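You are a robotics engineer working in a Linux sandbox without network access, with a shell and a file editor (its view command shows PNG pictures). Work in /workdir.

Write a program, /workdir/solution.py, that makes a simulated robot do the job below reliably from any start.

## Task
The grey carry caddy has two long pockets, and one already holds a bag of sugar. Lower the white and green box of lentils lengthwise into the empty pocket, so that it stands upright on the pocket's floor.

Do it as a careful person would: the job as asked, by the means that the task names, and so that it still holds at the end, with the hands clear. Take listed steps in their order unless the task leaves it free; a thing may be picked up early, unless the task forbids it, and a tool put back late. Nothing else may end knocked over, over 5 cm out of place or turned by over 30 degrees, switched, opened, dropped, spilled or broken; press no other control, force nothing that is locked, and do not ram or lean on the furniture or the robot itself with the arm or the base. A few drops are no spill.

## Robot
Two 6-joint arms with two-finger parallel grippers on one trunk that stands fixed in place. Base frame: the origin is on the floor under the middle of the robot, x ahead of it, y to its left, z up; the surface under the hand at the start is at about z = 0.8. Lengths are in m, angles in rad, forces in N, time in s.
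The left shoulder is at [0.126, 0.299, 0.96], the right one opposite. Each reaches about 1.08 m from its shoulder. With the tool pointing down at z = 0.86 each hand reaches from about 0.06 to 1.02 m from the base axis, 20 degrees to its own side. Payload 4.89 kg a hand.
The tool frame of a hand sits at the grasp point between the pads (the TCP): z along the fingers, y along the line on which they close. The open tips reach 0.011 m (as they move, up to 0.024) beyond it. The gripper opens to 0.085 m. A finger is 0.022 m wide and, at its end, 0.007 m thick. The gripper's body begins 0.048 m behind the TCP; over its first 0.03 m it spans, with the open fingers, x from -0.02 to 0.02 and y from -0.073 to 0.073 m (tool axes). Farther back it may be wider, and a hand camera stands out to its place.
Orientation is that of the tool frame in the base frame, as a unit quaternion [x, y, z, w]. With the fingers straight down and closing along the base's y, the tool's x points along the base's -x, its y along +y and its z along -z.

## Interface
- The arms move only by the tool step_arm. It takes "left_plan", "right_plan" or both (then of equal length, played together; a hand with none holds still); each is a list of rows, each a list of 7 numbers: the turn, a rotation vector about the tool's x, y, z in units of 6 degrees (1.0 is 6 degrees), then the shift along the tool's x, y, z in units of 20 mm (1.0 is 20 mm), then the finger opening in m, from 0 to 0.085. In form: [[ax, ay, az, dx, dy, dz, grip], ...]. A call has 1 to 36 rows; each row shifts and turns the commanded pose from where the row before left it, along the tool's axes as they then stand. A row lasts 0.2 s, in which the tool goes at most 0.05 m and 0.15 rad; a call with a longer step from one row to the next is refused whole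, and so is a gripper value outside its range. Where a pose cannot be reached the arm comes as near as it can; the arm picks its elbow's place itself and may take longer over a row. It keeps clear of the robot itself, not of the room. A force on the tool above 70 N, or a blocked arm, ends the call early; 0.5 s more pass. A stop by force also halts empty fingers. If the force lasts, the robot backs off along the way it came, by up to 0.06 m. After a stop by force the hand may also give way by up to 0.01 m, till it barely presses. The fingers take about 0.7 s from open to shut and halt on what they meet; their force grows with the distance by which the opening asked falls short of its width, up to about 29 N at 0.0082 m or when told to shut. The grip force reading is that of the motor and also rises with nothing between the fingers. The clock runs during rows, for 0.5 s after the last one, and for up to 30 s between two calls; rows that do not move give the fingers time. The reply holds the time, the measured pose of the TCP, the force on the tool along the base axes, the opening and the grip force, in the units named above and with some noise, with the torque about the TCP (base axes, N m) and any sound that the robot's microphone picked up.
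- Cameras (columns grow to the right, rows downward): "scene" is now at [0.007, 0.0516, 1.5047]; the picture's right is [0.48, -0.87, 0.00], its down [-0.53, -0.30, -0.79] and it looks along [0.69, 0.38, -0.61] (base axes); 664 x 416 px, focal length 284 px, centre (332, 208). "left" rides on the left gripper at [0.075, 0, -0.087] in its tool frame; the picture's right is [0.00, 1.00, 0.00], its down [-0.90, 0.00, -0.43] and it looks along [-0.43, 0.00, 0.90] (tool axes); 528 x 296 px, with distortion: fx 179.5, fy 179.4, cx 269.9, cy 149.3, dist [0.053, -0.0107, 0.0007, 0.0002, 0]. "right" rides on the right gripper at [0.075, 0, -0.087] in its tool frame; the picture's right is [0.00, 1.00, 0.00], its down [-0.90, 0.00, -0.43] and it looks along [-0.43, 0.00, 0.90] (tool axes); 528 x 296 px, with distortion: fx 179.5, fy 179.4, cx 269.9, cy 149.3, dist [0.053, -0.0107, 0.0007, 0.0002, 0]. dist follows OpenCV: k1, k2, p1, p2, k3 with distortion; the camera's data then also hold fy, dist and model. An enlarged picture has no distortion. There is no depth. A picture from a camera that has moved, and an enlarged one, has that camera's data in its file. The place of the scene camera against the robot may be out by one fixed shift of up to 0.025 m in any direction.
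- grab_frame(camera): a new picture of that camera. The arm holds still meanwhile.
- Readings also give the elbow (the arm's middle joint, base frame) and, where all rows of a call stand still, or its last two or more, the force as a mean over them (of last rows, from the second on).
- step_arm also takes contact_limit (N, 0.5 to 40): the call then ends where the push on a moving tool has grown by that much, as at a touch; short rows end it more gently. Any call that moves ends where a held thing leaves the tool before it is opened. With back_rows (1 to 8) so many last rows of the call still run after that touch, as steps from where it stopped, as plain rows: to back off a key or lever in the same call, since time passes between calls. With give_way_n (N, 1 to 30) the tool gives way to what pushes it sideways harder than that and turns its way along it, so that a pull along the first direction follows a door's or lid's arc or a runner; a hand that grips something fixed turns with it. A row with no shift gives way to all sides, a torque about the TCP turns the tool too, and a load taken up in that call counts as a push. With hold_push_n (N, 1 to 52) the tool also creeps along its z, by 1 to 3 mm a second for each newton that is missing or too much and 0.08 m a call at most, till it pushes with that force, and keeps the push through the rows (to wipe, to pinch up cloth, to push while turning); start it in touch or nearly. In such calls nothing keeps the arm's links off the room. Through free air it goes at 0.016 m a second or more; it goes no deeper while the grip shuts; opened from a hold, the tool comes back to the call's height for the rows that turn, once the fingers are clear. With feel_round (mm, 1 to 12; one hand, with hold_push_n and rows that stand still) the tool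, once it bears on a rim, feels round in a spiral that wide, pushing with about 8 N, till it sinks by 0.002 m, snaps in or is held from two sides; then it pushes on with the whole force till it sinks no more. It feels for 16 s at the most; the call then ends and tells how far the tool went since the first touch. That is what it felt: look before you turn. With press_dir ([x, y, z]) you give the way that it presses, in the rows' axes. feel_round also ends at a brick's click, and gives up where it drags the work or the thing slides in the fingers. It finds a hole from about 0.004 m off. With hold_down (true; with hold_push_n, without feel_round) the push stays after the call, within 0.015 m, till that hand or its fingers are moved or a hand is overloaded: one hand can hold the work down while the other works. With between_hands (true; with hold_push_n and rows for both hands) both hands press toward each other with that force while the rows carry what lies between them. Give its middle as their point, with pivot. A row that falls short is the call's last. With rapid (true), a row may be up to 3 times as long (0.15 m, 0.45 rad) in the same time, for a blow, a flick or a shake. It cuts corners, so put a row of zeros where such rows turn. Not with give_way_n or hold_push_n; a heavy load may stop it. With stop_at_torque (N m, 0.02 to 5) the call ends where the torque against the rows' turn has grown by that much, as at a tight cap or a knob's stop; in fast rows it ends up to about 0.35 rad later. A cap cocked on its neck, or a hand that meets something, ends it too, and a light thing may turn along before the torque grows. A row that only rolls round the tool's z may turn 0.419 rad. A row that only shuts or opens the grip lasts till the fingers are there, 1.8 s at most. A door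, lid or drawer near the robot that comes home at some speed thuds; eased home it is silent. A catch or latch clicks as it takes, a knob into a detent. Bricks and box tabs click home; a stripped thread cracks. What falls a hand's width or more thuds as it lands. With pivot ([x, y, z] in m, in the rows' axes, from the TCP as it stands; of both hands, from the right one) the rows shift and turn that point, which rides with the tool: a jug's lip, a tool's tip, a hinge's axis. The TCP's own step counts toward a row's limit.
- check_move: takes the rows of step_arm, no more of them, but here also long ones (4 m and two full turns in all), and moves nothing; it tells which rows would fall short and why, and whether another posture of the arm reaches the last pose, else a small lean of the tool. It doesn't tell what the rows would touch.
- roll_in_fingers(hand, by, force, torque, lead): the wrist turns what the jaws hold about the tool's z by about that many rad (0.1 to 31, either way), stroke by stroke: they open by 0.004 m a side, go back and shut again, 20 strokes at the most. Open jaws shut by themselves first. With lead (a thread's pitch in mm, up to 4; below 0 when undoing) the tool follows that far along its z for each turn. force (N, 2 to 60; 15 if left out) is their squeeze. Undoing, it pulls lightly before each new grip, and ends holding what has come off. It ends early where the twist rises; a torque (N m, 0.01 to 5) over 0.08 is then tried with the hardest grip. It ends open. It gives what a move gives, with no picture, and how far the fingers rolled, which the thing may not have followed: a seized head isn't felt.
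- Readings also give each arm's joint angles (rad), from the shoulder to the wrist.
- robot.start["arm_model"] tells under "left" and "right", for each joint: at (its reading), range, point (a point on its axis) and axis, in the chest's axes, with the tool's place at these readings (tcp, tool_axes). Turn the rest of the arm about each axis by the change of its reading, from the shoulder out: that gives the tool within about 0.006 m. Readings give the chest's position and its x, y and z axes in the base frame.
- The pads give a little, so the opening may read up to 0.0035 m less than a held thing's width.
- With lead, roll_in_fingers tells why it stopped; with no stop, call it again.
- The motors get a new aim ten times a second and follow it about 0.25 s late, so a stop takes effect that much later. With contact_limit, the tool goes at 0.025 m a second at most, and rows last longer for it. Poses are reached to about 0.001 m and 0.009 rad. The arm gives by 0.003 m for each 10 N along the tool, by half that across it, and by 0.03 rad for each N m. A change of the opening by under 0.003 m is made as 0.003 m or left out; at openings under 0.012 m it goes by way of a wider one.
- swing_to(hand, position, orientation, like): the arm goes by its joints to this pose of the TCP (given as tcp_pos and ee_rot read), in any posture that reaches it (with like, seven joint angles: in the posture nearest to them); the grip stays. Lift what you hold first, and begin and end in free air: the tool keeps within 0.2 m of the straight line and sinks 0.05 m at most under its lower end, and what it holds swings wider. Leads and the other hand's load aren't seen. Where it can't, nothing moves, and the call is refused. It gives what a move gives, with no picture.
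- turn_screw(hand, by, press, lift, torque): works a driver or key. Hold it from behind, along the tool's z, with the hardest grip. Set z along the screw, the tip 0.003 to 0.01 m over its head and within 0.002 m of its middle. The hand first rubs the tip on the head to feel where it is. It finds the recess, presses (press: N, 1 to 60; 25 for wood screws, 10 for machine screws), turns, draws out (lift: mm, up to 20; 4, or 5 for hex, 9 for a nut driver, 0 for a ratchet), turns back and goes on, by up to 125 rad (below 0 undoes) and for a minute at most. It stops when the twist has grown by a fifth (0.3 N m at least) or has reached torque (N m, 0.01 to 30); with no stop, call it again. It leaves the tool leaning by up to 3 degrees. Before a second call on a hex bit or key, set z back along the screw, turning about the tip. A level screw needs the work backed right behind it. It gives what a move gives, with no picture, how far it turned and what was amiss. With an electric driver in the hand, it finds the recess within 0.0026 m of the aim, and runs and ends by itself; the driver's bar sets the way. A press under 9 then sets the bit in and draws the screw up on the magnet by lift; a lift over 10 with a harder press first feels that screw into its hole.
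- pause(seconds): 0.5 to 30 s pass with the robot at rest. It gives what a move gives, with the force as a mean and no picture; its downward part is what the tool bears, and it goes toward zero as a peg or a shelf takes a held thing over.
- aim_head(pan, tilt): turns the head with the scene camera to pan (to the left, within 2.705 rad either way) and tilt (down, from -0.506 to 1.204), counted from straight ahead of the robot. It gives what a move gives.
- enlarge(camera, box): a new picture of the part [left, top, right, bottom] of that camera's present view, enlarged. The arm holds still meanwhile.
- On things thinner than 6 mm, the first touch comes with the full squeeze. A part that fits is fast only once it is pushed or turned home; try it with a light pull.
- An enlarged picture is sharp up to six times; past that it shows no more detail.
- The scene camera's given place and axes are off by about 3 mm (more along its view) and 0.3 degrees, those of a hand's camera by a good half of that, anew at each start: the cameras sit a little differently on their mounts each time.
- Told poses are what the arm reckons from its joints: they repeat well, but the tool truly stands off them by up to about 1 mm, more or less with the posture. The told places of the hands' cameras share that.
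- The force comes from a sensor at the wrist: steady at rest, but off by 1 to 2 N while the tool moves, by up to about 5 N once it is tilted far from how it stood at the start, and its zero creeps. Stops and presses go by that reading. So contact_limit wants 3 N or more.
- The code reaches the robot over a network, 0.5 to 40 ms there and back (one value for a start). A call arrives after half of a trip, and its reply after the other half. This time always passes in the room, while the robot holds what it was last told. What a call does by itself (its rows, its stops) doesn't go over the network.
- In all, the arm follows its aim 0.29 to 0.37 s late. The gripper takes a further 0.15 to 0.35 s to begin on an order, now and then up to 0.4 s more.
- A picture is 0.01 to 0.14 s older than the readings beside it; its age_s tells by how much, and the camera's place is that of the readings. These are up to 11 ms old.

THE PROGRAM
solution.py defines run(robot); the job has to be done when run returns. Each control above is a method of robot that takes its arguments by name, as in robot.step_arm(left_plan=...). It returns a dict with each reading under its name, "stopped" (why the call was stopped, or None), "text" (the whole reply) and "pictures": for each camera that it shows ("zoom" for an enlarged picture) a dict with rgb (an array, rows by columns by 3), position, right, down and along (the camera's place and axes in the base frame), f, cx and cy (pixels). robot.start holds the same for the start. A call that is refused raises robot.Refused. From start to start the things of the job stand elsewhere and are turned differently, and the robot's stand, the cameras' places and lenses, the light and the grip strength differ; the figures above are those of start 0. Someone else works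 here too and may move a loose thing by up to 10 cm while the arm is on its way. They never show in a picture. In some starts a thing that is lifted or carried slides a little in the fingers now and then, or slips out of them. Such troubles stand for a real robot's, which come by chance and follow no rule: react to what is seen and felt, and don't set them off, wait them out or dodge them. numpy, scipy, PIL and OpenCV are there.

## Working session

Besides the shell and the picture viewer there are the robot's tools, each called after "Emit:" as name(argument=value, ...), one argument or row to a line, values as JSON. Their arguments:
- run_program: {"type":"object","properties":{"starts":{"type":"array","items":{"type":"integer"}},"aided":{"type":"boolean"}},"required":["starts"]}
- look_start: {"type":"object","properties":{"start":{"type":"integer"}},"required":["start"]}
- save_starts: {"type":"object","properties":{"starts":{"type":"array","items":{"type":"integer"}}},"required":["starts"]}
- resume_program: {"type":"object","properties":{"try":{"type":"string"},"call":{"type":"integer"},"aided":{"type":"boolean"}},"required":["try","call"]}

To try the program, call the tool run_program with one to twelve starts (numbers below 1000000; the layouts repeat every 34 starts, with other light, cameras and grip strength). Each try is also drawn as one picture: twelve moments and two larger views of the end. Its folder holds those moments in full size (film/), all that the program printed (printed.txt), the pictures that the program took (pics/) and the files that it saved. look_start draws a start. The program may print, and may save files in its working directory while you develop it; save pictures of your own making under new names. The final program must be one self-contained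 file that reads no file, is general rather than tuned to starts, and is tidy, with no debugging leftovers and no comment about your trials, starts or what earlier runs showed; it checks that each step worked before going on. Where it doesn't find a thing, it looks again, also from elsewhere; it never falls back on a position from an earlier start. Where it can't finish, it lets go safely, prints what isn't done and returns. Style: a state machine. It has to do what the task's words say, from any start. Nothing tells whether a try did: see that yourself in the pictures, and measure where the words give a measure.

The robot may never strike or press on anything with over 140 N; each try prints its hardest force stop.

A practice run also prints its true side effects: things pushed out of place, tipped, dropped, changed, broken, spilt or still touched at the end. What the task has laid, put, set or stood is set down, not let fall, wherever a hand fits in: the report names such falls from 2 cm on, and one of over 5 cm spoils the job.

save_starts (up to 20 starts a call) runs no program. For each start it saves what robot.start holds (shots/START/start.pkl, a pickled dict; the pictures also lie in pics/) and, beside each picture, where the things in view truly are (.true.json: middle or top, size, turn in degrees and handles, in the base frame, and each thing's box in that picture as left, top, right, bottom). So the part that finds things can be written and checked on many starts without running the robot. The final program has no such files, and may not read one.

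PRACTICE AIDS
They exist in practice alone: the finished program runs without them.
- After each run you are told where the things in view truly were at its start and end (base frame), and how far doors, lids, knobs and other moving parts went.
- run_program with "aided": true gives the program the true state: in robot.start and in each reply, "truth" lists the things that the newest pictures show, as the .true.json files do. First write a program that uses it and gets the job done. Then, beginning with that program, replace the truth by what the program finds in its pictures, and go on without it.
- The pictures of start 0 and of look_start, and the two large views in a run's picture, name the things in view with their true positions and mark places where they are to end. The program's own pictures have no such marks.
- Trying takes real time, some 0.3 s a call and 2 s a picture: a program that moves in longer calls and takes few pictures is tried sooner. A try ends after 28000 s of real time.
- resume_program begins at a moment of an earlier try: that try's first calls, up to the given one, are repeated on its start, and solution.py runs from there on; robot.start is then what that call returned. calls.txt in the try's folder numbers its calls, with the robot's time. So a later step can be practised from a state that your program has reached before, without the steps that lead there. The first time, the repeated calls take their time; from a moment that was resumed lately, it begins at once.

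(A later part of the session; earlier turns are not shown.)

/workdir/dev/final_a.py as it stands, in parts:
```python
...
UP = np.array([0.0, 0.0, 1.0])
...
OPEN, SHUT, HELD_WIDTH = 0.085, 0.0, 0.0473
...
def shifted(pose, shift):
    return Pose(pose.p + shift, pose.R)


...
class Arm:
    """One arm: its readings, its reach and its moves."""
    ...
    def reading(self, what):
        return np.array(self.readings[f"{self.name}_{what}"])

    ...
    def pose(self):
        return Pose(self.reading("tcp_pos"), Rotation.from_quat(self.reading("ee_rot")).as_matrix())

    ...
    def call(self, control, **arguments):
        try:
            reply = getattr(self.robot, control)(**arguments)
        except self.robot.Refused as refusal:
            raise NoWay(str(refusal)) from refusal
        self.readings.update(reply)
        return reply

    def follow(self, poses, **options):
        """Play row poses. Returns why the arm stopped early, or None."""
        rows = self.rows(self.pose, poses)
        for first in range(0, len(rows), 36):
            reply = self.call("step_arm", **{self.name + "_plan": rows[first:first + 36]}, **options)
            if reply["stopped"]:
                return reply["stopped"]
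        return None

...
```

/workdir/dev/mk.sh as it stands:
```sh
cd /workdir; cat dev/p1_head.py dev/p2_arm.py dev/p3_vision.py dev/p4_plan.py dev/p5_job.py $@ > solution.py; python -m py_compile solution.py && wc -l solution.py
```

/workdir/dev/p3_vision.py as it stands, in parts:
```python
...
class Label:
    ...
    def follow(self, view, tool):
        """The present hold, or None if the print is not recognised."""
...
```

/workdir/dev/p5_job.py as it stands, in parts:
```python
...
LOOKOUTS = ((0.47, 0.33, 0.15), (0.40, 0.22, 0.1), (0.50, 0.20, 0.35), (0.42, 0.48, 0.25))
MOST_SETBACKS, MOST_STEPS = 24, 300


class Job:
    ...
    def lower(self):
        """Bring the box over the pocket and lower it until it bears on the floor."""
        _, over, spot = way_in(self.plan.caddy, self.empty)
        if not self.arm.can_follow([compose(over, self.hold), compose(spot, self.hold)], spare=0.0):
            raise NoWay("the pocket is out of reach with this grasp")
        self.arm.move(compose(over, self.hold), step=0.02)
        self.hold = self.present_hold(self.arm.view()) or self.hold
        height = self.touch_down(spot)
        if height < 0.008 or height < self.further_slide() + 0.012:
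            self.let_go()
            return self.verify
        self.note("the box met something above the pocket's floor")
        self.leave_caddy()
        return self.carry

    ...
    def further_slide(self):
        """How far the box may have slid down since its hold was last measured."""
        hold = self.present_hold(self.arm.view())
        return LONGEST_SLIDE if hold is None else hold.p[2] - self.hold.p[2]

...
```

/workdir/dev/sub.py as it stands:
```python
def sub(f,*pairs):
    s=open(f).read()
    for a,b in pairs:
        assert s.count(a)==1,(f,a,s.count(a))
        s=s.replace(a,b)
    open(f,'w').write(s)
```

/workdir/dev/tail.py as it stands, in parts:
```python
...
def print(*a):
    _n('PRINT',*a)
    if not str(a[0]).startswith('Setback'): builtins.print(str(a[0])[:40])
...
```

View /workdir/pics/a.png

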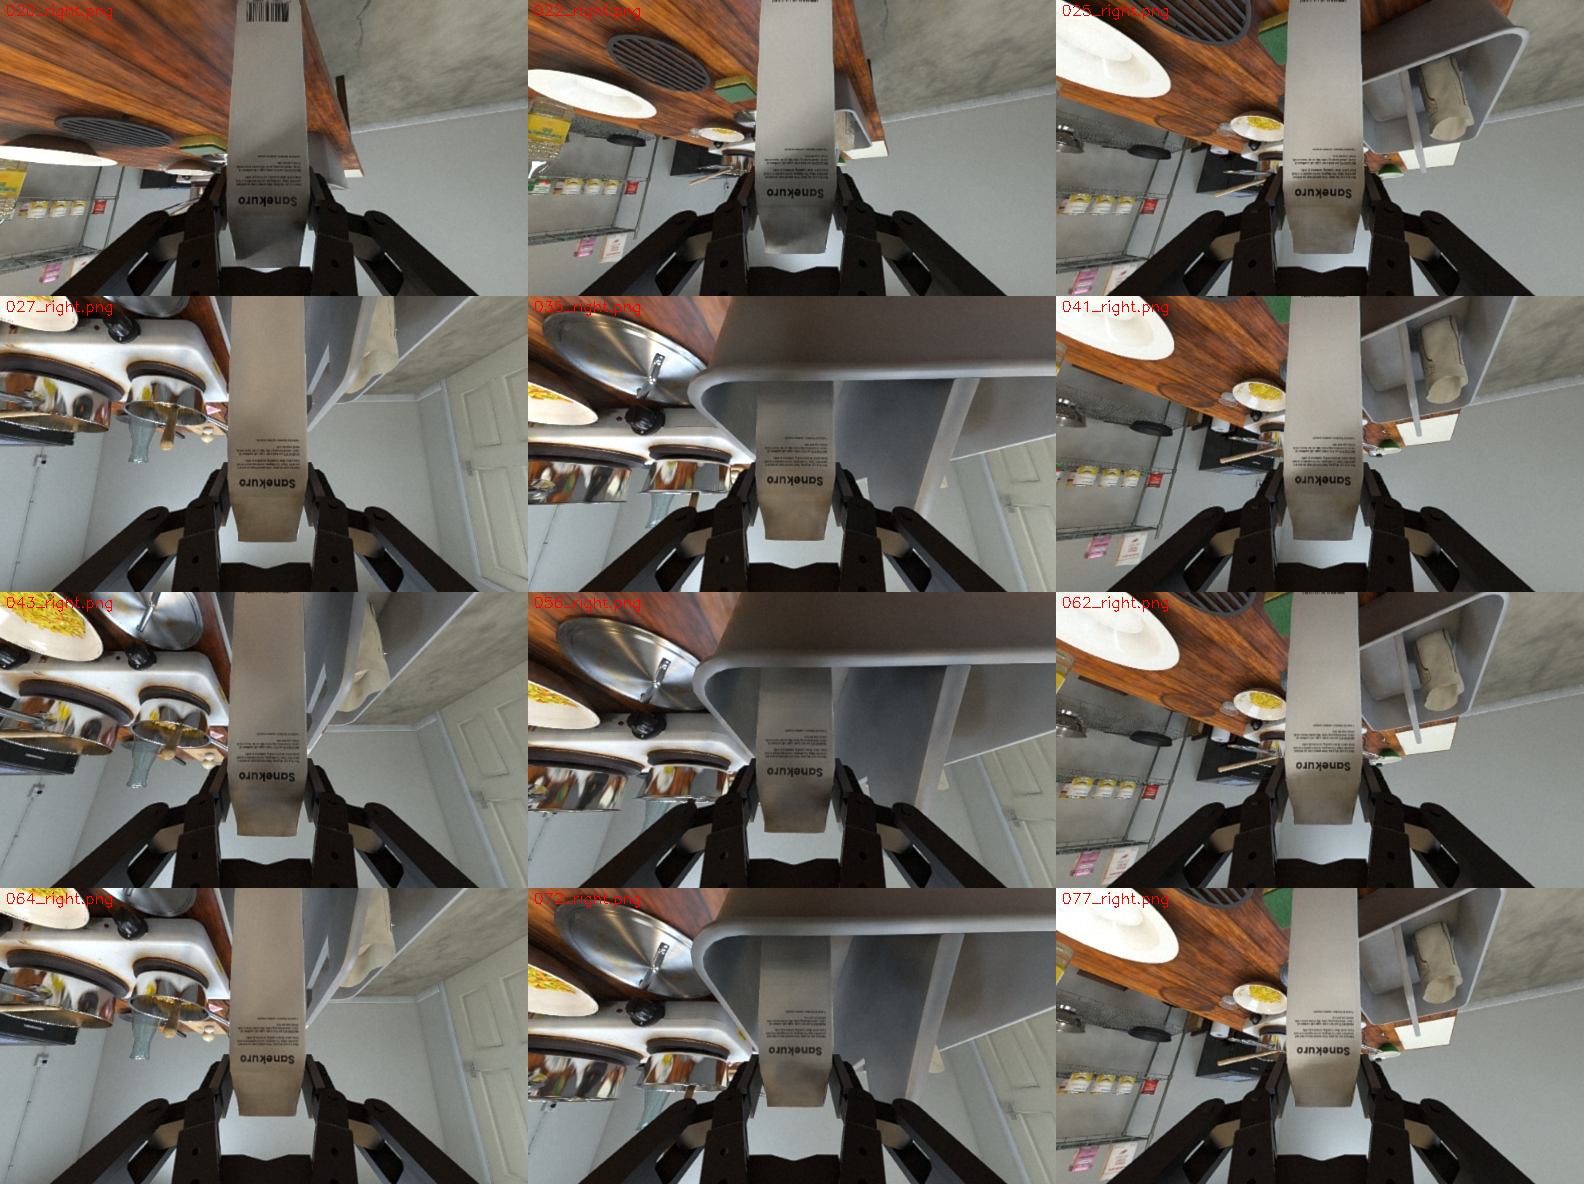

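```bash
cd /workdir; cat > dev/x8.py <<'EOF'

def run(robot):
    f=open('notes.txt','w');r=dict(robot.start)
    a=Arm(robot,'right',r);a.grip=SHUT
    def rep(tag):
        a.call('grab_frame',camera='right')
        T={t['name']:t for t in a.readings['truth']}
        f.write(f"{tag} {T.get('lentils box')} tcp {a.pose.p} F {a.reading('force')}\n")
    rep('now')
    for k in range(4):
        st=a.follow([shifted(a.pose,-UP*.004)]);a.call('pause',seconds=.6);rep(f'down {st}')
EOF
sh dev/mk.sh dev/x8.py
```

```text
1198 solution.py
```

Emit:
resume_program(
  try="029_start169",
  call=27,
  aided=true,
)

```text
start 169: the program ran to its end; ended at 60 s after 13 calls; force stops 0; side effects: lentil box is still touched; picture: runs/030_start169/film.png
truly, at the start (base frame, m): lentils box middle [0.547, -0.05, 0.885], turned 15.0 degrees; bag of sugar middle [0.871, 0.19, 0.873], turned -135.0 degrees; cereal bowl middle [0.644, -0.459, 0.834], turned -135.0 degrees; trivet middle [0.831, -0.279, 0.809], turned -135.0 degrees; sponge middle [0.863, -0.127, 0.816]; cutlery drawer middle [0.715, -0.149, 0.685], slid to 0.0 (shut 0.0, open 0.33); carry caddy middle [0.912, 0.149, 0.905], turned -135.0 degrees
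truly, at the end (base frame, m): lentils box middle [0.903, 0.035, 0.889], turned 45.0 degrees; carry caddy middle [0.912, 0.149, 0.905], turned -135.0 degrees; sponge middle [0.863, -0.127, 0.816]; bag of sugar middle [0.871, 0.19, 0.873], turned -135.0 degrees; steel pan lid middle [1.081, -0.065, 0.817], turned -135.0 degrees; small plate knob middle [1.156, -0.062, 0.842], turned to -0.0 degrees (shut 0.0, open -250.0); broad wooden spoon middle [1.145, 0.029, 0.973], turned -162.0 degrees; trivet middle [0.831, -0.279, 0.809], turned -135.0 degrees; cutlery drawer middle [0.715, -0.149, 0.685], slid to 0.0 (shut 0.0, open 0.33); small saucepan middle [1.241, 0.113, 0.929], turned -135.0 degrees; flowered bowl middle [1.185, -0.192, 0.825], turned -135.0 degrees
truly, parts that move: cutlery drawer slides from 0 (shut) to 330 (open) mm: 0 at the start, 0 to 0 on the way, 0 at the end; small plate knob turns from 0 (shut) to -250 (open) degrees: -0 at the start, -0 to -0 on the way, -0 at the end
```

```bash
cd /workdir; cat runs/030_start169/notes.txt | cut -c1-420; cp dev/final_a.py solution.py
```

```text
now {'name': 'lentils box', 'centre': [0.899, 0.032, 0.895], 'size': [0.115, 0.048, 0.17], 'yaw': 45.0, 'tilt': 6, 'foot_top_z': [0.804, 0.986]} tcp [0.875  0.0078 0.9631] F [ 0.8 -1.3 -2.1]
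down None {'name': 'lentils box', 'centre': [0.899, 0.032, 0.895], 'size': [0.115, 0.048, 0.17], 'yaw': 45.0, 'tilt': 6, 'foot_top_z': [0.804, 0.985]} tcp [0.8745 0.0079 0.9626] F [-0.2 -1.6  3.1]
down None {'name': 'lentils box', 'centre': [0.898, 0.032, 0.894], 'size': [0.115, 0.048, 0.17], 'yaw': 45.0, 'tilt': 6, 'foot_top_z': [0.804, 0.985]} tcp [0.8737 0.0075 0.9618] F [-2.6 -2.8  8.6]
down None {'name': 'lentils box', 'centre': [0.902, 0.034, 0.89], 'size': [0.115, 0.048, 0.17], 'yaw': 45.0, 'tilt': 1, 'foot_top_z': [0.804, 0.977]} tcp [0.8746 0.0071 0.9561] F [-0.4 -2.9  5. ]
down None {'name': 'lentils box', 'centre': [0.903, 0.035, 0.889], 'size': [0.115, 0.048, 0.17], 'yaw': 45.0, 'tilt': 0, 'foot_top_z': [0.804, 0.974]} tcp [0.8747 0.0075 0.9542] F [ 0.7 -1.9  7.8]
```

```bash
cd /workdir; cat > /tmp/e1.py <<'EOF'
import sys
sys.path.insert(0,'dev')
from sub import sub
sub('dev/p5_job.py',
("        if height < 0.008 or height < self.further_slide() + 0.012:\n","        if height < EARLY_TOUCH or height - self.further_slide() < EARLY_TOUCH:\n"),
("MOST_SETBACKS, MOST_STEPS = 24, 300\n","# How much sooner than reckoned a box that hangs askew in the fingers may meet the floor.\nEARLY_TOUCH = 0.022\nMOST_SETBACKS, MOST_STEPS = 24, 300\n"))
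EOF
python /tmp/e1.py; sh dev/mk.sh; cp solution.py dev/final_b.py
```

```text
1189 solution.py
```

Emit:
run_program(
  starts=[173,174,175,176,177,178,179,180,181,182,193,227],
)

```text
start 173: the program ran to its end; ended at 68 s after 31 calls; force stops 0; side effects: none; picture: runs/031_start173/film.png
truly, at the start (base frame, m): lentils box middle [0.485, -0.247, 0.885], turned -138.0 degrees; cereal bowl middle [0.644, -0.459, 0.834], turned -135.0 degrees; trivet middle [0.831, -0.279, 0.809], turned -135.0 degrees; tumbler middle [0.506, -0.527, 0.846], turned -135.0 degrees; sponge middle [0.863, -0.127, 0.816]; bag of sugar middle [0.871, 0.19, 0.873], turned -135.0 degrees; kitchen timer dial middle [0.594, -0.622, 0.848], turned to 0.0 degrees (shut 0.0, open 355.0); lid middle [0.764, -0.622, 0.859], turned -45.0 degrees; kitchen timer middle [0.594, -0.622, 0.817], turned -135.0 degrees; cutlery drawer middle [0.715, -0.149, 0.685], slid to 0.0 (shut 0.0, open 0.33); carry caddy middle [0.912, 0.149, 0.905], turned -135.0 degrees; food box middle [0.764, -0.622, 0.83], turned -45.0 degrees; pasta bowl middle [0.976, -0.467, 0.822], turned -135.0 degrees
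truly, at the end (base frame, m): lentils box middle [0.9, 0.036, 0.889], turned 44.0 degrees; sponge middle [0.863, -0.127, 0.816]
truly, parts that move: kitchen timer dial turns from 0 (shut) to 355 (open) degrees: 0 at the start, 0 to 0 on the way, 0 at the end; cutlery drawer slides from 0 (shut) to 330 (open) mm: 0 at the start, 0 to 0 on the way, 0 at the end; small plate knob turns from 0 (shut) to -250 (open) degrees: -0 at the start, -0 to -0 on the way, -0 at the end
The box of lentils stands in the pocket.

start 174: the program ran to its end; ended at 60 s after 30 calls; force stops 0; side effects: none; picture: runs/031_start174/film.png
truly, at the start (base frame, m): lentils box middle [0.561, -0.17, 0.885], turned -164.0 degrees; bag of sugar middle [0.871, 0.19, 0.873], turned -135.0 degrees; carry caddy middle [0.912, 0.148, 0.905], turned -135.0 degrees; cereal bowl middle [0.643, -0.46, 0.834], turned -135.0 degrees; tumbler middle [0.506, -0.527, 0.846], turned -135.0 degrees
truly, at the end (base frame, m): lentils box middle [0.899, 0.036, 0.889], turned -136.0 degrees; sponge middle [0.863, -0.127, 0.816]
truly, parts that move: cutlery drawer slides from 0 (shut) to 330 (open) mm: 0 at the start, 0 to 0 on the way, 0 at the end; small plate knob turns from 0 (shut) to -250 (open) degrees: -0 at the start, -0 to -0 on the way, -0 at the end
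The box of lentils stands in the pocket.

start 175: the program ran to its end; ended at 63 s after 32 calls; force stops 0; side effects: none; picture: runs/031_start175/film.png
truly, at the start (base frame, m): lentils box middle [0.46, -0.212, 0.885], turned 102.0 degrees; bag of sugar middle [0.835, 0.155, 0.873], turned -135.0 degrees; cereal bowl middle [0.608, -0.495, 0.834], turned -135.0 degrees; carry caddy middle [0.877, 0.113, 0.905], turned -135.0 degrees; trivet middle [0.795, -0.315, 0.809], turned -135.0 degrees; tumbler middle [0.47, -0.562, 0.846], turned -135.0 degrees; sponge middle [0.827, -0.163, 0.816]; cutlery drawer middle [0.679, -0.184, 0.685], slid to 0.0 (shut 0.0, open 0.33)
truly, at the end (base frame, m): lentils box middle [0.864, 0.003, 0.889], turned 46.0 degrees; sponge middle [0.827, -0.163, 0.816]
truly, parts that move: cutlery drawer slides from 0 (shut) to 330 (open) mm: 0 at the start, 0 to 0 on the way, 0 at the end; kitchen timer dial turns from 0 (shut) to 355 (open) degrees: 0 at the start, 0 to 0 on the way, 0 at the end; small plate knob turns from 0 (shut) to -250 (open) degrees: -0 at the start, -0 to -0 on the way, -0 at the end
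The box of lentils stands in the pocket.

start 176: the program ran to its end; ended at 126 s after 62 calls; force stops 0; side effects: none; picture: runs/031_start176/film.png
truly, at the start (base frame, m): lentils box middle [0.587, -0.068, 0.885], turned -115.0 degrees; cereal bowl middle [0.679, -0.424, 0.834], turned -135.0 degrees; tumbler middle [0.541, -0.491, 0.846], turned -135.0 degrees; trivet middle [0.866, -0.244, 0.809], turned -135.0 degrees; cutlery drawer middle [0.75, -0.114, 0.685], slid to 0.0 (shut 0.0, open 0.33); sponge middle [0.898, -0.092, 0.816]
truly, at the end (base frame, m): lentils box middle [0.936, 0.063, 0.889], turned -135.0 degrees; caddy top [0.989, 0.142, 0.804], turned -135.0 degrees; sponge middle [0.898, -0.092, 0.816]
truly, parts that move: cutlery drawer slides from 0 (shut) to 330 (open) mm: 0 at the start, 0 to 0 on the way, 0 at the end; kitchen timer dial turns from 0 (shut) to 355 (open) degrees: 0 at the start, 0 to 0 on the way, 0 at the end; small plate knob turns from 0 (shut) to -250 (open) degrees: -0 at the start, -0 to -0 on the way, -0 at the end
Setback: stopped in row 6 (right hand): the held thing left the tool; the commanded pose is now the measured one.
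Setback: stopped in row 8 (right hand): the held thing left the tool; the commanded pose is now the measured one.
The box of lentils stands in the pocket.

start 177: the program ran to its end; ended at 132 s after 69 calls; force stops 0; side effects: none; picture: runs/031_start177/film.png
truly, at the start (base frame, m): lentils box middle [0.544, -0.093, 0.885], turned 139.0 degrees; cereal bowl middle [0.644, -0.459, 0.834], turned -135.0 degrees; trivet middle [0.831, -0.279, 0.809], turned -135.0 degrees; bag of sugar middle [0.871, 0.19, 0.873], turned -135.0 degrees; tumbler middle [0.506, -0.527, 0.846], turned -135.0 degrees; sponge middle [0.863, -0.127, 0.816]; carry caddy middle [0.912, 0.149, 0.905], turned -135.0 degrees; kitchen timer dial middle [0.594, -0.622, 0.848], turned to 0.0 degrees (shut 0.0, open 355.0); cutlery drawer middle [0.715, -0.149, 0.685], slid to 0.0 (shut 0.0, open 0.33); lid middle [0.764, -0.622, 0.859], turned -45.0 degrees; kitchen timer middle [0.594, -0.622, 0.817], turned -135.0 degrees; food box middle [0.764, -0.622, 0.83], turned -45.0 degrees
truly, at the end (base frame, m): lentils box middle [0.899, 0.037, 0.889], turned -135.0 degrees; sponge middle [0.863, -0.127, 0.816]
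truly, parts that move: kitchen timer dial turns from 0 (shut) to 355 (open) degrees: 0 at the start, 0 to 0 on the way, 0 at the end; cutlery drawer slides from 0 (shut) to 330 (open) mm: 0 at the start, 0 to 0 on the way, 0 at the end; small plate knob turns from 0 (shut) to -250 (open) degrees: -0 at the start, -0 to -0 on the way, -0 at the end
Setback: stopped in row 6 (right hand): the held thing left the tool; the commanded pose is now the measured one.
Setback: the box has slid out of its grasp.
The box of lentils stands in the pocket.

start 178: the program ran to its end; ended at 82 s after 46 calls; force stops 0; side effects: none; picture: runs/031_start178/film.png
truly, at the start (base frame, m): lentils box middle [0.455, -0.081, 0.885], turned -42.0 degrees; bag of sugar middle [0.835, 0.225, 0.873], turned -135.0 degrees; cereal bowl middle [0.608, -0.424, 0.834], turned -135.0 degrees; carry caddy middle [0.877, 0.184, 0.905], turned -135.0 degrees; tumbler middle [0.47, -0.491, 0.846], turned -135.0 degrees; trivet middle [0.795, -0.244, 0.809], turned -135.0 degrees; kitchen timer dial middle [0.559, -0.587, 0.848], turned to 0.0 degrees (shut 0.0, open 355.0); kitchen timer middle [0.559, -0.587, 0.817], turned -135.0 degrees; sponge middle [0.827, -0.092, 0.816]; lid middle [0.728, -0.587, 0.859], turned -45.0 degrees; cutlery drawer middle [0.679, -0.114, 0.685], slid to 0.0 (shut 0.0, open 0.33); food box middle [0.728, -0.587, 0.83], turned -45.0 degrees
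truly, at the end (base frame, m): lentils box middle [0.854, 0.064, 0.889], turned 44.0 degrees; sponge middle [0.827, -0.092, 0.816]
truly, parts that move: kitchen timer dial turns from 0 (shut) to 355 (open) degrees: 0 at the start, 0 to 0 on the way, 0 at the end; cutlery drawer slides from 0 (shut) to 330 (open) mm: 0 at the start, 0 to 0 on the way, 0 at the end; small plate knob turns from 0 (shut) to -250 (open) degrees: -0 at the start, -0 to -0 on the way, -0 at the end
Setback: the box met something above the pocket's floor.
The box of lentils stands in the pocket.

start 179: the program ran to its end; ended at 65 s after 32 calls; force stops 0; side effects: none; picture: runs/031_start179/film.png
truly, at the start (base frame, m): lentils box middle [0.52, -0.265, 0.885], turned 91.0 degrees; cereal bowl middle [0.644, -0.459, 0.834], turned -135.0 degrees; tumbler middle [0.506, -0.527, 0.846], turned -135.0 degrees; kitchen timer dial middle [0.594, -0.622, 0.848], turned to 0.0 degrees (shut 0.0, open 355.0); kitchen timer middle [0.594, -0.622, 0.817], turned -135.0 degrees; lid middle [0.764, -0.622, 0.859], turned -45.0 degrees; trivet middle [0.831, -0.279, 0.809], turned -135.0 degrees; food box middle [0.764, -0.622, 0.83], turned -45.0 degrees; bag of sugar middle [0.871, 0.19, 0.873], turned -135.0 degrees; carry caddy middle [0.912, 0.149, 0.905], turned -135.0 degrees; pasta bowl middle [0.976, -0.467, 0.822], turned -135.0 degrees; sponge middle [0.863, -0.127, 0.816]; serving spoon middle [0.877, -0.587, 0.811], turned -45.0 degrees; cutlery drawer middle [0.715, -0.149, 0.685], slid to 0.0 (shut 0.0, open 0.33); spoon rest middle [0.732, -0.753, 0.814], turned -45.0 degrees
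truly, at the end (base frame, m): lentils box middle [0.904, 0.039, 0.889], turned 45.0 degrees; sponge middle [0.863, -0.127, 0.816]
truly, parts that move: kitchen timer dial turns from 0 (shut) to 355 (open) degrees: 0 at the start, 0 to 0 on the way, 0 at the end; cutlery drawer slides from 0 (shut) to 330 (open) mm: 0 at the start, 0 to 0 on the way, 0 at the end; small plate knob turns from 0 (shut) to -250 (open) degrees: -0 at the start, -0 to -0 on the way, -0 at the end
The box of lentils stands in the pocket.

start 180: the program ran to its end; ended at 65 s after 31 calls; force stops 0; side effects: none; picture: runs/031_start180/film.png
truly, at the start (base frame, m): lentils box middle [0.359, -0.29, 0.885], turned 48.0 degrees; cereal bowl middle [0.608, -0.495, 0.834], turned -135.0 degrees; tumbler middle [0.47, -0.562, 0.846], turned -135.0 degrees; bag of sugar middle [0.835, 0.155, 0.873], turned -135.0 degrees; trivet middle [0.796, -0.315, 0.809], turned -135.0 degrees; carry caddy middle [0.877, 0.113, 0.905], turned -135.0 degrees; kitchen timer dial middle [0.559, -0.658, 0.848], turned to 0.0 degrees (shut 0.0, open 355.0); sponge middle [0.827, -0.162, 0.816]
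truly, at the end (base frame, m): lentils box middle [0.864, 0.004, 0.889], turned -135.0 degrees; sponge middle [0.827, -0.162, 0.816]
truly, parts that move: kitchen timer dial turns from 0 (shut) to 355 (open) degrees: 0 at the start, 0 to 0 on the way, 0 at the end; cutlery drawer slides from 0 (shut) to 330 (open) mm: 0 at the start, 0 to 0 on the way, 0 at the end; small plate knob turns from 0 (shut) to -250 (open) degrees: -0 at the start, -0 to -0 on the way, -0 at the end
The box of lentils stands in the pocket.

start 181: the program ran to its end; ended at 63 s after 31 calls; force stops 0; side effects: none; picture: runs/031_start181/film.png
truly, at the start (base frame, m): lentils box middle [0.667, 0.032, 0.885], turned -57.0 degrees; bag of sugar middle [0.835, 0.225, 0.873], turned -135.0 degrees; cereal bowl middle [0.608, -0.424, 0.834], turned -135.0 degrees; trivet middle [0.795, -0.244, 0.809], turned -135.0 degrees; carry caddy middle [0.877, 0.184, 0.905], turned -135.0 degrees; sponge middle [0.827, -0.092, 0.816]; tumbler middle [0.47, -0.491, 0.846], turned -135.0 degrees; cutlery drawer middle [0.679, -0.114, 0.685], slid to 0.0 (shut 0.0, open 0.33)
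truly, at the end (base frame, m): lentils box middle [0.864, 0.067, 0.889], turned 45.0 degrees; sponge middle [0.827, -0.092, 0.816]
truly, parts that move: cutlery drawer slides from 0 (shut) to 330 (open) mm: 0 at the start, 0 to 0 on the way, 0 at the end; small plate knob turns from 0 (shut) to -250 (open) degrees: -0 at the start, -0 to -0 on the way, -0 at the end
The box of lentils stands in the pocket.

start 182: the program ran to its end; ended at 254 s after 127 calls; force stops 0; side effects: none; picture: runs/031_start182/film.png
truly, at the start (base frame, m): lentils box middle [0.711, 0.048, 0.885], turned -1.0 degrees; cereal bowl middle [0.644, -0.389, 0.834], turned -135.0 degrees; trivet middle [0.831, -0.208, 0.809], turned -135.0 degrees; bag of sugar middle [0.871, 0.261, 0.873], turned -135.0 degrees; sponge middle [0.863, -0.056, 0.816]; cutlery drawer middle [0.715, -0.078, 0.685], slid to 0.0 (shut 0.0, open 0.33); tumbler middle [0.506, -0.456, 0.846], turned -135.0 degrees; carry caddy middle [0.912, 0.219, 0.905], turned -135.0 degrees
truly, at the end (base frame, m): lentils box middle [0.897, 0.103, 0.889], turned 45.0 degrees; sponge middle [0.863, -0.056, 0.816]
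truly, parts that move: cutlery drawer slides from 0 (shut) to 330 (open) mm: 0 at the start, 0 to 0 on the way, 0 at the end; small plate knob turns from 0 (shut) to -250 (open) degrees: -0 at the start, -0 to -0 on the way, -0 at the end
Setback: stopped in row 6 (left hand): the held thing left the tool; the commanded pose is now the measured one.
Setback: stopped in row 9 (left hand): the held thing left the tool; the commanded pose is now the measured one.
Setback: stopped in row 7 (left hand): the held thing left the tool; the commanded pose is now the measured one.
Setback: stopped in row 9 (left hand): the held thing left the tool; the commanded pose is now the measured one.
Setback: stopped in row 7 (left hand): the held thing left the tool; the commanded pose is now the measured one.
Setback: stopped in row 8 (left hand): the held thing left the tool; the commanded pose is now the measured one.
The box of lentils stands in the pocket.

start 193: the program ran to its end; ended at 145 s after 65 calls; force stops 0; side effects: none; picture: runs/031_start193/film.png
truly, at the start (base frame, m): lentils box middle [0.444, -0.182, 0.824], turned -46.0 degrees; cereal bowl middle [0.608, -0.424, 0.834], turned -135.0 degrees; tumbler middle [0.47, -0.491, 0.846], turned -135.0 degrees; bag of sugar middle [0.835, 0.225, 0.873], turned -135.0 degrees; kitchen timer dial middle [0.559, -0.587, 0.848], turned to 0.0 degrees (shut 0.0, open 355.0); carry caddy middle [0.877, 0.184, 0.905], turned -135.0 degrees; kitchen timer middle [0.559, -0.587, 0.817], turned -135.0 degrees; lid middle [0.728, -0.587, 0.859], turned -45.0 degrees; trivet middle [0.796, -0.244, 0.809], turned -135.0 degrees; sponge middle [0.827, -0.092, 0.816]; food box middle [0.728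, -0.587, 0.83], turned -45.0 degrees
truly, at the end (base frame, m): lentils box middle [0.866, 0.076, 0.889], turned 45.0 degrees; sponge middle [0.827, -0.092, 0.816]
truly, parts that move: kitchen timer dial turns from 0 (shut) to 355 (open) degrees: 0 at the start, 0 to 0 on the way, 0 at the end; cutlery drawer slides from 0 (shut) to 330 (open) mm: 0 at the start, 0 to 0 on the way, 0 at the end; small plate knob turns from 0 (shut) to -250 (open) degrees: -0 at the start, -0 to -0 on the way, -0 at the end
The box of lentils stands in the pocket.

start 227: the program ran to its end; ended at 232 s after 98 calls; force stops 0; side effects: none; picture: runs/031_start227/film.png
truly, at the start (base frame, m): lentils box middle [0.444, -0.182, 0.824], turned -46.0 degrees; cereal bowl middle [0.608, -0.424, 0.834], turned -135.0 degrees; tumbler middle [0.47, -0.491, 0.846], turned -135.0 degrees; bag of sugar middle [0.835, 0.225, 0.873], turned -135.0 degrees; kitchen timer dial middle [0.559, -0.587, 0.848], turned to 0.0 degrees (shut 0.0, open 355.0); carry caddy middle [0.877, 0.184, 0.905], turned -135.0 degrees; kitchen timer middle [0.559, -0.587, 0.817], turned -135.0 degrees
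truly, at the end (base frame, m): lentils box middle [0.866, 0.075, 0.889], turned 45.0 degrees; sponge middle [0.827, -0.092, 0.816]
truly, parts that move: kitchen timer dial turns from 0 (shut) to 355 (open) degrees: 0 at the start, 0 to 0 on the way, 0 at the end; cutlery drawer slides from 0 (shut) to 330 (open) mm: 0 at the start, 0 to 0 on the way, 0 at the end; small plate knob turns from 0 (shut) to -250 (open) degrees: -0 at the start, -0 to -0 on the way, -0 at the end
The box of lentils stands in the pocket.
```

View /workdir/runs/031_start227/film.png

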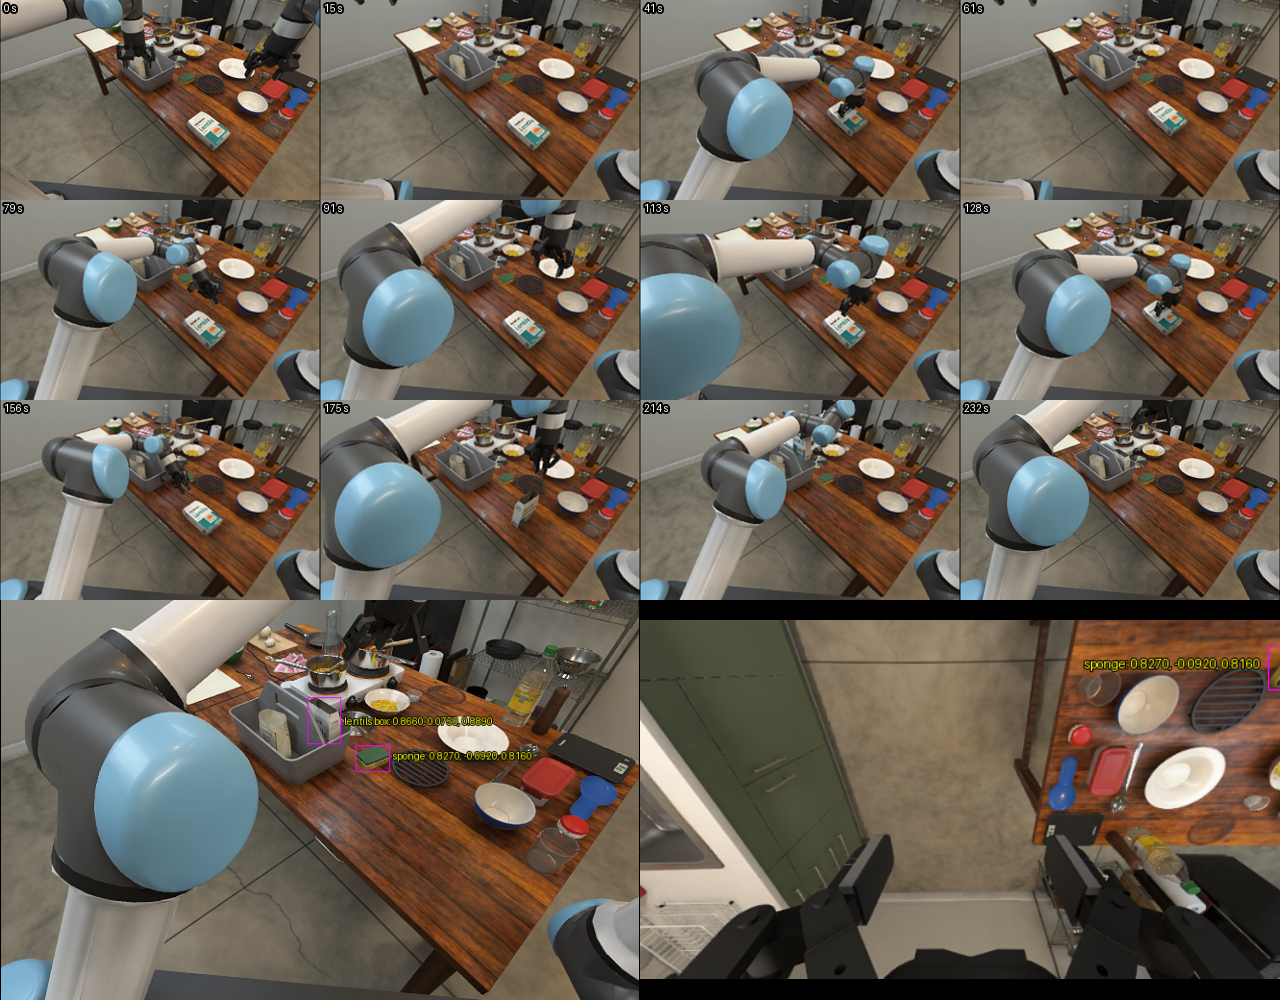

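```bash
cd /workdir; cat runs/031_start178/calls.txt | tr '\n' ';' | cut -c1-1200; echo; cat runs/031_start227/calls.txt | sed 's/step_arm//;s/grab_frame/G/' | tr '\n' ';' | cut -c1-1500; python - <<'EOF'
import cv2,numpy as np,glob
fs=[f for f in sorted(glob.glob('runs/031_start178/pics/*.png')) if int(f.split('/')[-1][:3])>18][:9]
ims=[]
for f in fs:
    im=cv2.imread(f);cv2.putText(im,f.split('/')[-1],(5,15),0,.5,(0,0,255),1);ims.append(im)
while len(ims)%3: ims.append(ims[0]*0)
cv2.imwrite('pics/a.png',np.vstack([np.hstack(ims[i:i+3]) for i in range(0,len(ims),3)]))
EOF
```

```text
1 1.6 s step_arm;2 4.0 s step_arm;3 5.5 s step_arm;4 7.7 s step_arm;5 7.7 s grab_frame;6 7.8 s grab_frame;7 17.3 s step_arm;8 20.3 s step_arm;9 20.3 s grab_frame;10 23.8 s step_arm;11 23.8 s grab_frame;12 25.9 s step_arm;13 26.0 s grab_frame;14 31.1 s step_arm;15 33.5 s step_arm;16 33.6 s grab_frame;17 36.3 s step_arm;18 36.3 s grab_frame;19 39.7 s step_arm;20 39.8 s grab_frame;21 43.5 s step_arm;22 43.5 s grab_frame;23 45.2 s step_arm;24 47.9 s step_arm;25 49.0 s pause;26 50.0 s step_arm;27 51.1 s pause;28 51.1 s grab_frame;29 53.7 s step_arm;30 56.7 s step_arm;31 58.7 s step_arm;32 58.7 s grab_frame;33 62.7 s step_arm;34 62.7 s grab_frame;35 64.5 s step_arm;36 70.5 s step_arm;37 71.6 s pause;38 72.6 s step_arm;39 73.7 s pause;40 73.8 s grab_frame;41 75.2 s step_arm;42 77.0 s step_arm;43 78.5 s step_arm;44 80.1 s step_arm;45 81.9 s step_arm;46 81.9 s grab_frame;

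1 1.2 s ;2 3.7 s ;3 5.7 s ;4 5.7 s G;5 5.8 s G;6 15.1 s ;7 18.2 s ;8 18.2 s G;9 24.2 s ;10 24.2 s G;11 26.5 s ;12 26.5 s G;13 28.3 s ;14 32.9 s ;15 34.6 s ;16 41.3 s ;17 42.9 s ;18 45.1 s ;19 49.5 s ;20 53.0 s ;21 53.0 s G;22 53.0 s G;23 60.8 s ;24 64.2 s ;25 64.2 s G;26 66.9 s ;27 66.9 s G;28 69.0 s ;29 73.6 s ;30 76.6 s ;31 78.6 s ;32 81.7 s ;33 83.5 s ;34 85.1 s ;35 87.7 s ;36 89.3 s ;37 91.2 s ;38 94.8 s ;39 98.3 s ;40 98.3 s G;41 98.4 s G;42 106.1 s ;43 110.7 s ;44 110.7 s G;45 113.0 s ;46 113.0 s G;47 114.8 s ;48 119.5 s ;49 121.2 s ;50 127.9 s ;51 129.5 s ;52 131.7 s ;53 136.1 s ;54 139.6 s ;55 139.6 s G;56 139.7 s G;57 147.3 s ;58 150.7 s ;59 150.7 s G;60 153.4 s ;61 153.4 s G;62 155.6 s ;63 160.2 s ;64 163.3 s ;65 164.9 s ;66 167.9 s ;67 169.2 s ;68 170.6 s ;69 173.0 s ;70 174.6 s ;71 176.5 s ;72 180.1 s ;73 183.5 s ;74 183.5 s G;75 183.6 s G;76 191.3 s ;77 194.5 s ;78 194.5 s G;79 196.7 s ;80 196.7 s G;81 201.9 s ;82 204.1 s ;83 204.1 s G;84 206.8 s ;85 206.8 s G;86 210.5 s ;87 210.5 s G;88 214.0 s ;89 214.0 s G;90 215.6 s ;91 222.8 s ;92 223.9 s pause;93 225.3 s ;94 227.2 s ;95 228.6 s ;96 230.4 s ;97 232.2 s ;98 232.2 s G;
```

View /workdir/pics/a.png

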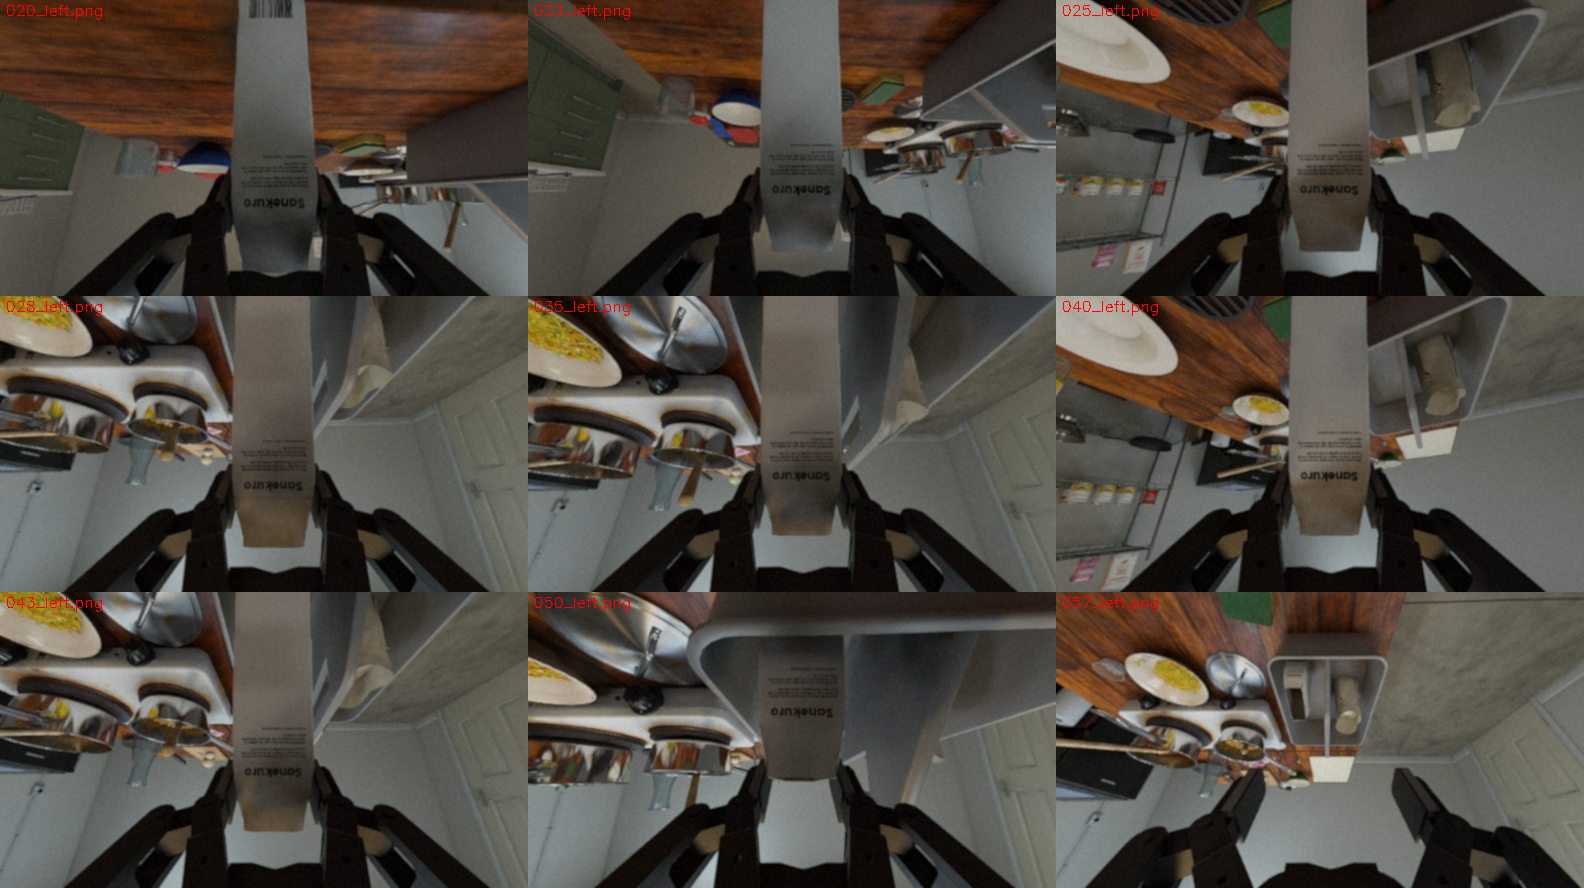

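```bash
cd /workdir; cat > dev/x8.py <<'EOF'

def run(robot):
    f=open('notes.txt','w');r=dict(robot.start)
    a=Arm(robot,'left',r);a.grip=SHUT
    def rep(tag):
        a.call('grab_frame',camera='left')
        T={t['name']:t for t in a.readings['truth']}
        f.write(f"{tag} {T.get('lentils box')} tcp {a.pose.p} z {a.pose.R[:,2].round(3)} op {a.opening} F {a.reading('force')}\n")
    rep('now')
EOF
sh dev/mk.sh dev/x8.py
```

```text
1198 solution.py
```

Emit:
resume_program(
  try="031_start178",
  call=22,
  aided=true,
)

```text
start 178: the program ran to its end; ended at 44 s after 1 calls; force stops 0; side effects: lentil box is still touched; picture: runs/032_start178/film.png
truly, at the start (base frame, m): lentils box middle [0.455, -0.081, 0.885], turned -42.0 degrees; bag of sugar middle [0.835, 0.225, 0.873], turned -135.0 degrees; cereal bowl middle [0.608, -0.424, 0.834], turned -135.0 degrees; carry caddy middle [0.877, 0.184, 0.905], turned -135.0 degrees; tumbler middle [0.47, -0.491, 0.846], turned -135.0 degrees; trivet middle [0.795, -0.244, 0.809], turned -135.0 degrees; kitchen timer dial middle [0.559, -0.587, 0.848], turned to 0.0 degrees (shut 0.0, open 355.0); kitchen timer middle [0.559, -0.587, 0.817], turned -135.0 degrees; sponge middle [0.827, -0.092, 0.816]; lid middle [0.728, -0.587, 0.859], turned -45.0 degrees; cutlery drawer middle [0.679, -0.114, 0.685], slid to 0.0 (shut 0.0, open 0.33); food box middle [0.728, -0.587, 0.83], turned -45.0 degrees
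truly, at the end (base frame, m): lentils box middle [0.859, 0.067, 1.036], turned 45.0 degrees; carry caddy middle [0.877, 0.184, 0.905], turned -135.0 degrees; bag of sugar middle [0.835, 0.225, 0.873], turned -135.0 degrees; sponge middle [0.827, -0.092, 0.816]; broad wooden spoon middle [1.11, 0.064, 0.973], turned -162.0 degrees; steel pan lid middle [1.045, -0.03, 0.817], turned -135.0 degrees; small plate knob middle [1.121, -0.027, 0.842], turned to -0.0 degrees (shut 0.0, open -250.0); trivet middle [0.795, -0.244, 0.809], turned -135.0 degrees; small saucepan middle [1.206, 0.148, 0.929], turned -135.0 degrees
truly, parts that move: kitchen timer dial turns from 0 (shut) to 355 (open) degrees: 0 at the start, 0 to 0 on the way, 0 at the end; cutlery drawer slides from 0 (shut) to 330 (open) mm: 0 at the start, 0 to 0 on the way, 0 at the end; small plate knob turns from 0 (shut) to -250 (open) degrees: -0 at the start, -0 to -0 on the way, -0 at the end
```

Emit:
resume_program(
  try="031_start178",
  call=27,
  aided=true,
)

```text
start 178: the program ran to its end; ended at 53 s after 1 calls; force stops 0; side effects: lentil box is still touched; picture: runs/033_start178/film.png
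truly, at the start (base frame, m): lentils box middle [0.455, -0.081, 0.885], turned -42.0 degrees; bag of sugar middle [0.835, 0.225, 0.873], turned -135.0 degrees; cereal bowl middle [0.608, -0.424, 0.834], turned -135.0 degrees; carry caddy middle [0.877, 0.184, 0.905], turned -135.0 degrees; tumbler middle [0.47, -0.491, 0.846], turned -135.0 degrees; trivet middle [0.795, -0.244, 0.809], turned -135.0 degrees; kitchen timer dial middle [0.559, -0.587, 0.848], turned to 0.0 degrees (shut 0.0, open 355.0); kitchen timer middle [0.559, -0.587, 0.817], turned -135.0 degrees; sponge middle [0.827, -0.092, 0.816]; lid middle [0.728, -0.587, 0.859], turned -45.0 degrees; cutlery drawer middle [0.679, -0.114, 0.685], slid to 0.0 (shut 0.0, open 0.33); food box middle [0.728, -0.587, 0.83], turned -45.0 degrees
truly, at the end (base frame, m): lentils box middle [0.86, 0.067, 0.953], turned 45.0 degrees; carry caddy middle [0.877, 0.184, 0.905], turned -135.0 degrees; bag of sugar middle [0.835, 0.225, 0.873], turned -135.0 degrees; sponge middle [0.827, -0.092, 0.816]; steel pan lid middle [1.045, -0.03, 0.817], turned -135.0 degrees; broad wooden spoon middle [1.11, 0.064, 0.973], turned -162.0 degrees; small plate knob middle [1.121, -0.027, 0.842], turned to -0.0 degrees (shut 0.0, open -250.0); trivet middle [0.795, -0.244, 0.809], turned -135.0 degrees; small saucepan middle [1.206, 0.148, 0.929], turned -135.0 degrees; cutlery drawer middle [0.679, -0.114, 0.685], slid to 0.0 (shut 0.0, open 0.33); flowered bowl middle [1.15, -0.157, 0.825], turned -135.0 degrees
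truly, parts that move: kitchen timer dial turns from 0 (shut) to 355 (open) degrees: 0 at the start, 0 to 0 on the way, 0 at the end; cutlery drawer slides from 0 (shut) to 330 (open) mm: 0 at the start, 0 to 0 on the way, 0 at the end; small plate knob turns from 0 (shut) to -250 (open) degrees: -0 at the start, -0 to -0 on the way, -0 at the end
```

Emit:
resume_program(
  try="031_start227",
  call=29,
  aided=true,
)

```text
start 227: the program ran to its end; ended at 74 s after 1 calls; force stops 0; side effects: none; picture: runs/034_start227/film.png
truly, at the start (base frame, m): lentils box middle [0.444, -0.182, 0.824], turned -46.0 degrees; cereal bowl middle [0.608, -0.424, 0.834], turned -135.0 degrees; tumbler middle [0.47, -0.491, 0.846], turned -135.0 degrees; bag of sugar middle [0.835, 0.225, 0.873], turned -135.0 degrees; kitchen timer dial middle [0.559, -0.587, 0.848], turned to 0.0 degrees (shut 0.0, open 355.0); carry caddy middle [0.877, 0.184, 0.905], turned -135.0 degrees; kitchen timer middle [0.559, -0.587, 0.817], turned -135.0 degrees
truly, at the end (base frame, m): lentils box middle [0.448, -0.163, 0.824], turned -46.0 degrees; cutlery drawer middle [0.679, -0.113, 0.685], slid to 0.0 (shut 0.0, open 0.33); trivet middle [0.796, -0.244, 0.809], turned -135.0 degrees; sponge middle [0.827, -0.092, 0.816]; cereal bowl middle [0.608, -0.424, 0.834], turned -135.0 degrees; tumbler middle [0.47, -0.491, 0.846], turned -135.0 degrees; kitchen timer dial middle [0.559, -0.587, 0.848], turned to 0.0 degrees (shut 0.0, open 355.0); kitchen timer middle [0.559, -0.587, 0.817], turned -135.0 degrees
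truly, parts that move: kitchen timer dial turns from 0 (shut) to 355 (open) degrees: 0 at the start, 0 to 0 on the way, 0 at the end; cutlery drawer slides from 0 (shut) to 330 (open) mm: 0 at the start, 0 to 0 on the way, 0 at the end
```

```bash
cd /workdir; cat runs/03[234]_*/notes.txt | cut -c1-420; cp dev/final_b.py solution.py; python - <<'EOF'
import cv2,numpy as np,glob
fs=[f for f in sorted(glob.glob('runs/031_start227/pics/*.png')) if 28<int(f.split('/')[-1][:3])<40][:2]+sorted(glob.glob('runs/034_start227/pics/*left.png'))[-1:]
print(fs)
cv2.imwrite('pics/a.png',np.hstack([cv2.imread(f) for f in fs]))
EOF
```

```text
now {'name': 'lentils box', 'centre': [0.859, 0.067, 1.036], 'size': [0.115, 0.048, 0.17], 'yaw': 45.0, 'tilt': 9, 'foot_top_z': [0.943, 1.13]} tcp [0.8398 0.0467 1.1047] z [ 0.517  0.524 -0.677] op 0.0473 F [-0.5 -1.4 -3.4]
now {'name': 'lentils box', 'centre': [0.86, 0.067, 0.953], 'size': [0.115, 0.048, 0.17], 'yaw': 45.0, 'tilt': 13, 'foot_top_z': [0.857, 1.049]} tcp [0.8429 0.0505 1.0229] z [ 0.49   0.488 -0.723] op 0.0473 F [ 1.2  1.2 -2.5]
now {'name': 'lentils box', 'centre': [0.448, -0.163, 0.824], 'size': [0.115, 0.048, 0.17], 'yaw': -46.0, 'tilt': 90, 'foot_top_z': [0.8, 0.848]} tcp [ 0.5641 -0.1438  0.8484] z [-0.573 -0.512 -0.639] op 0.0525 F [1.2 2.  0.2]
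['runs/031_start227/pics/032_left.png', 'runs/031_start227/pics/035_left.png', 'runs/034_start227/pics/040_left.png']
```

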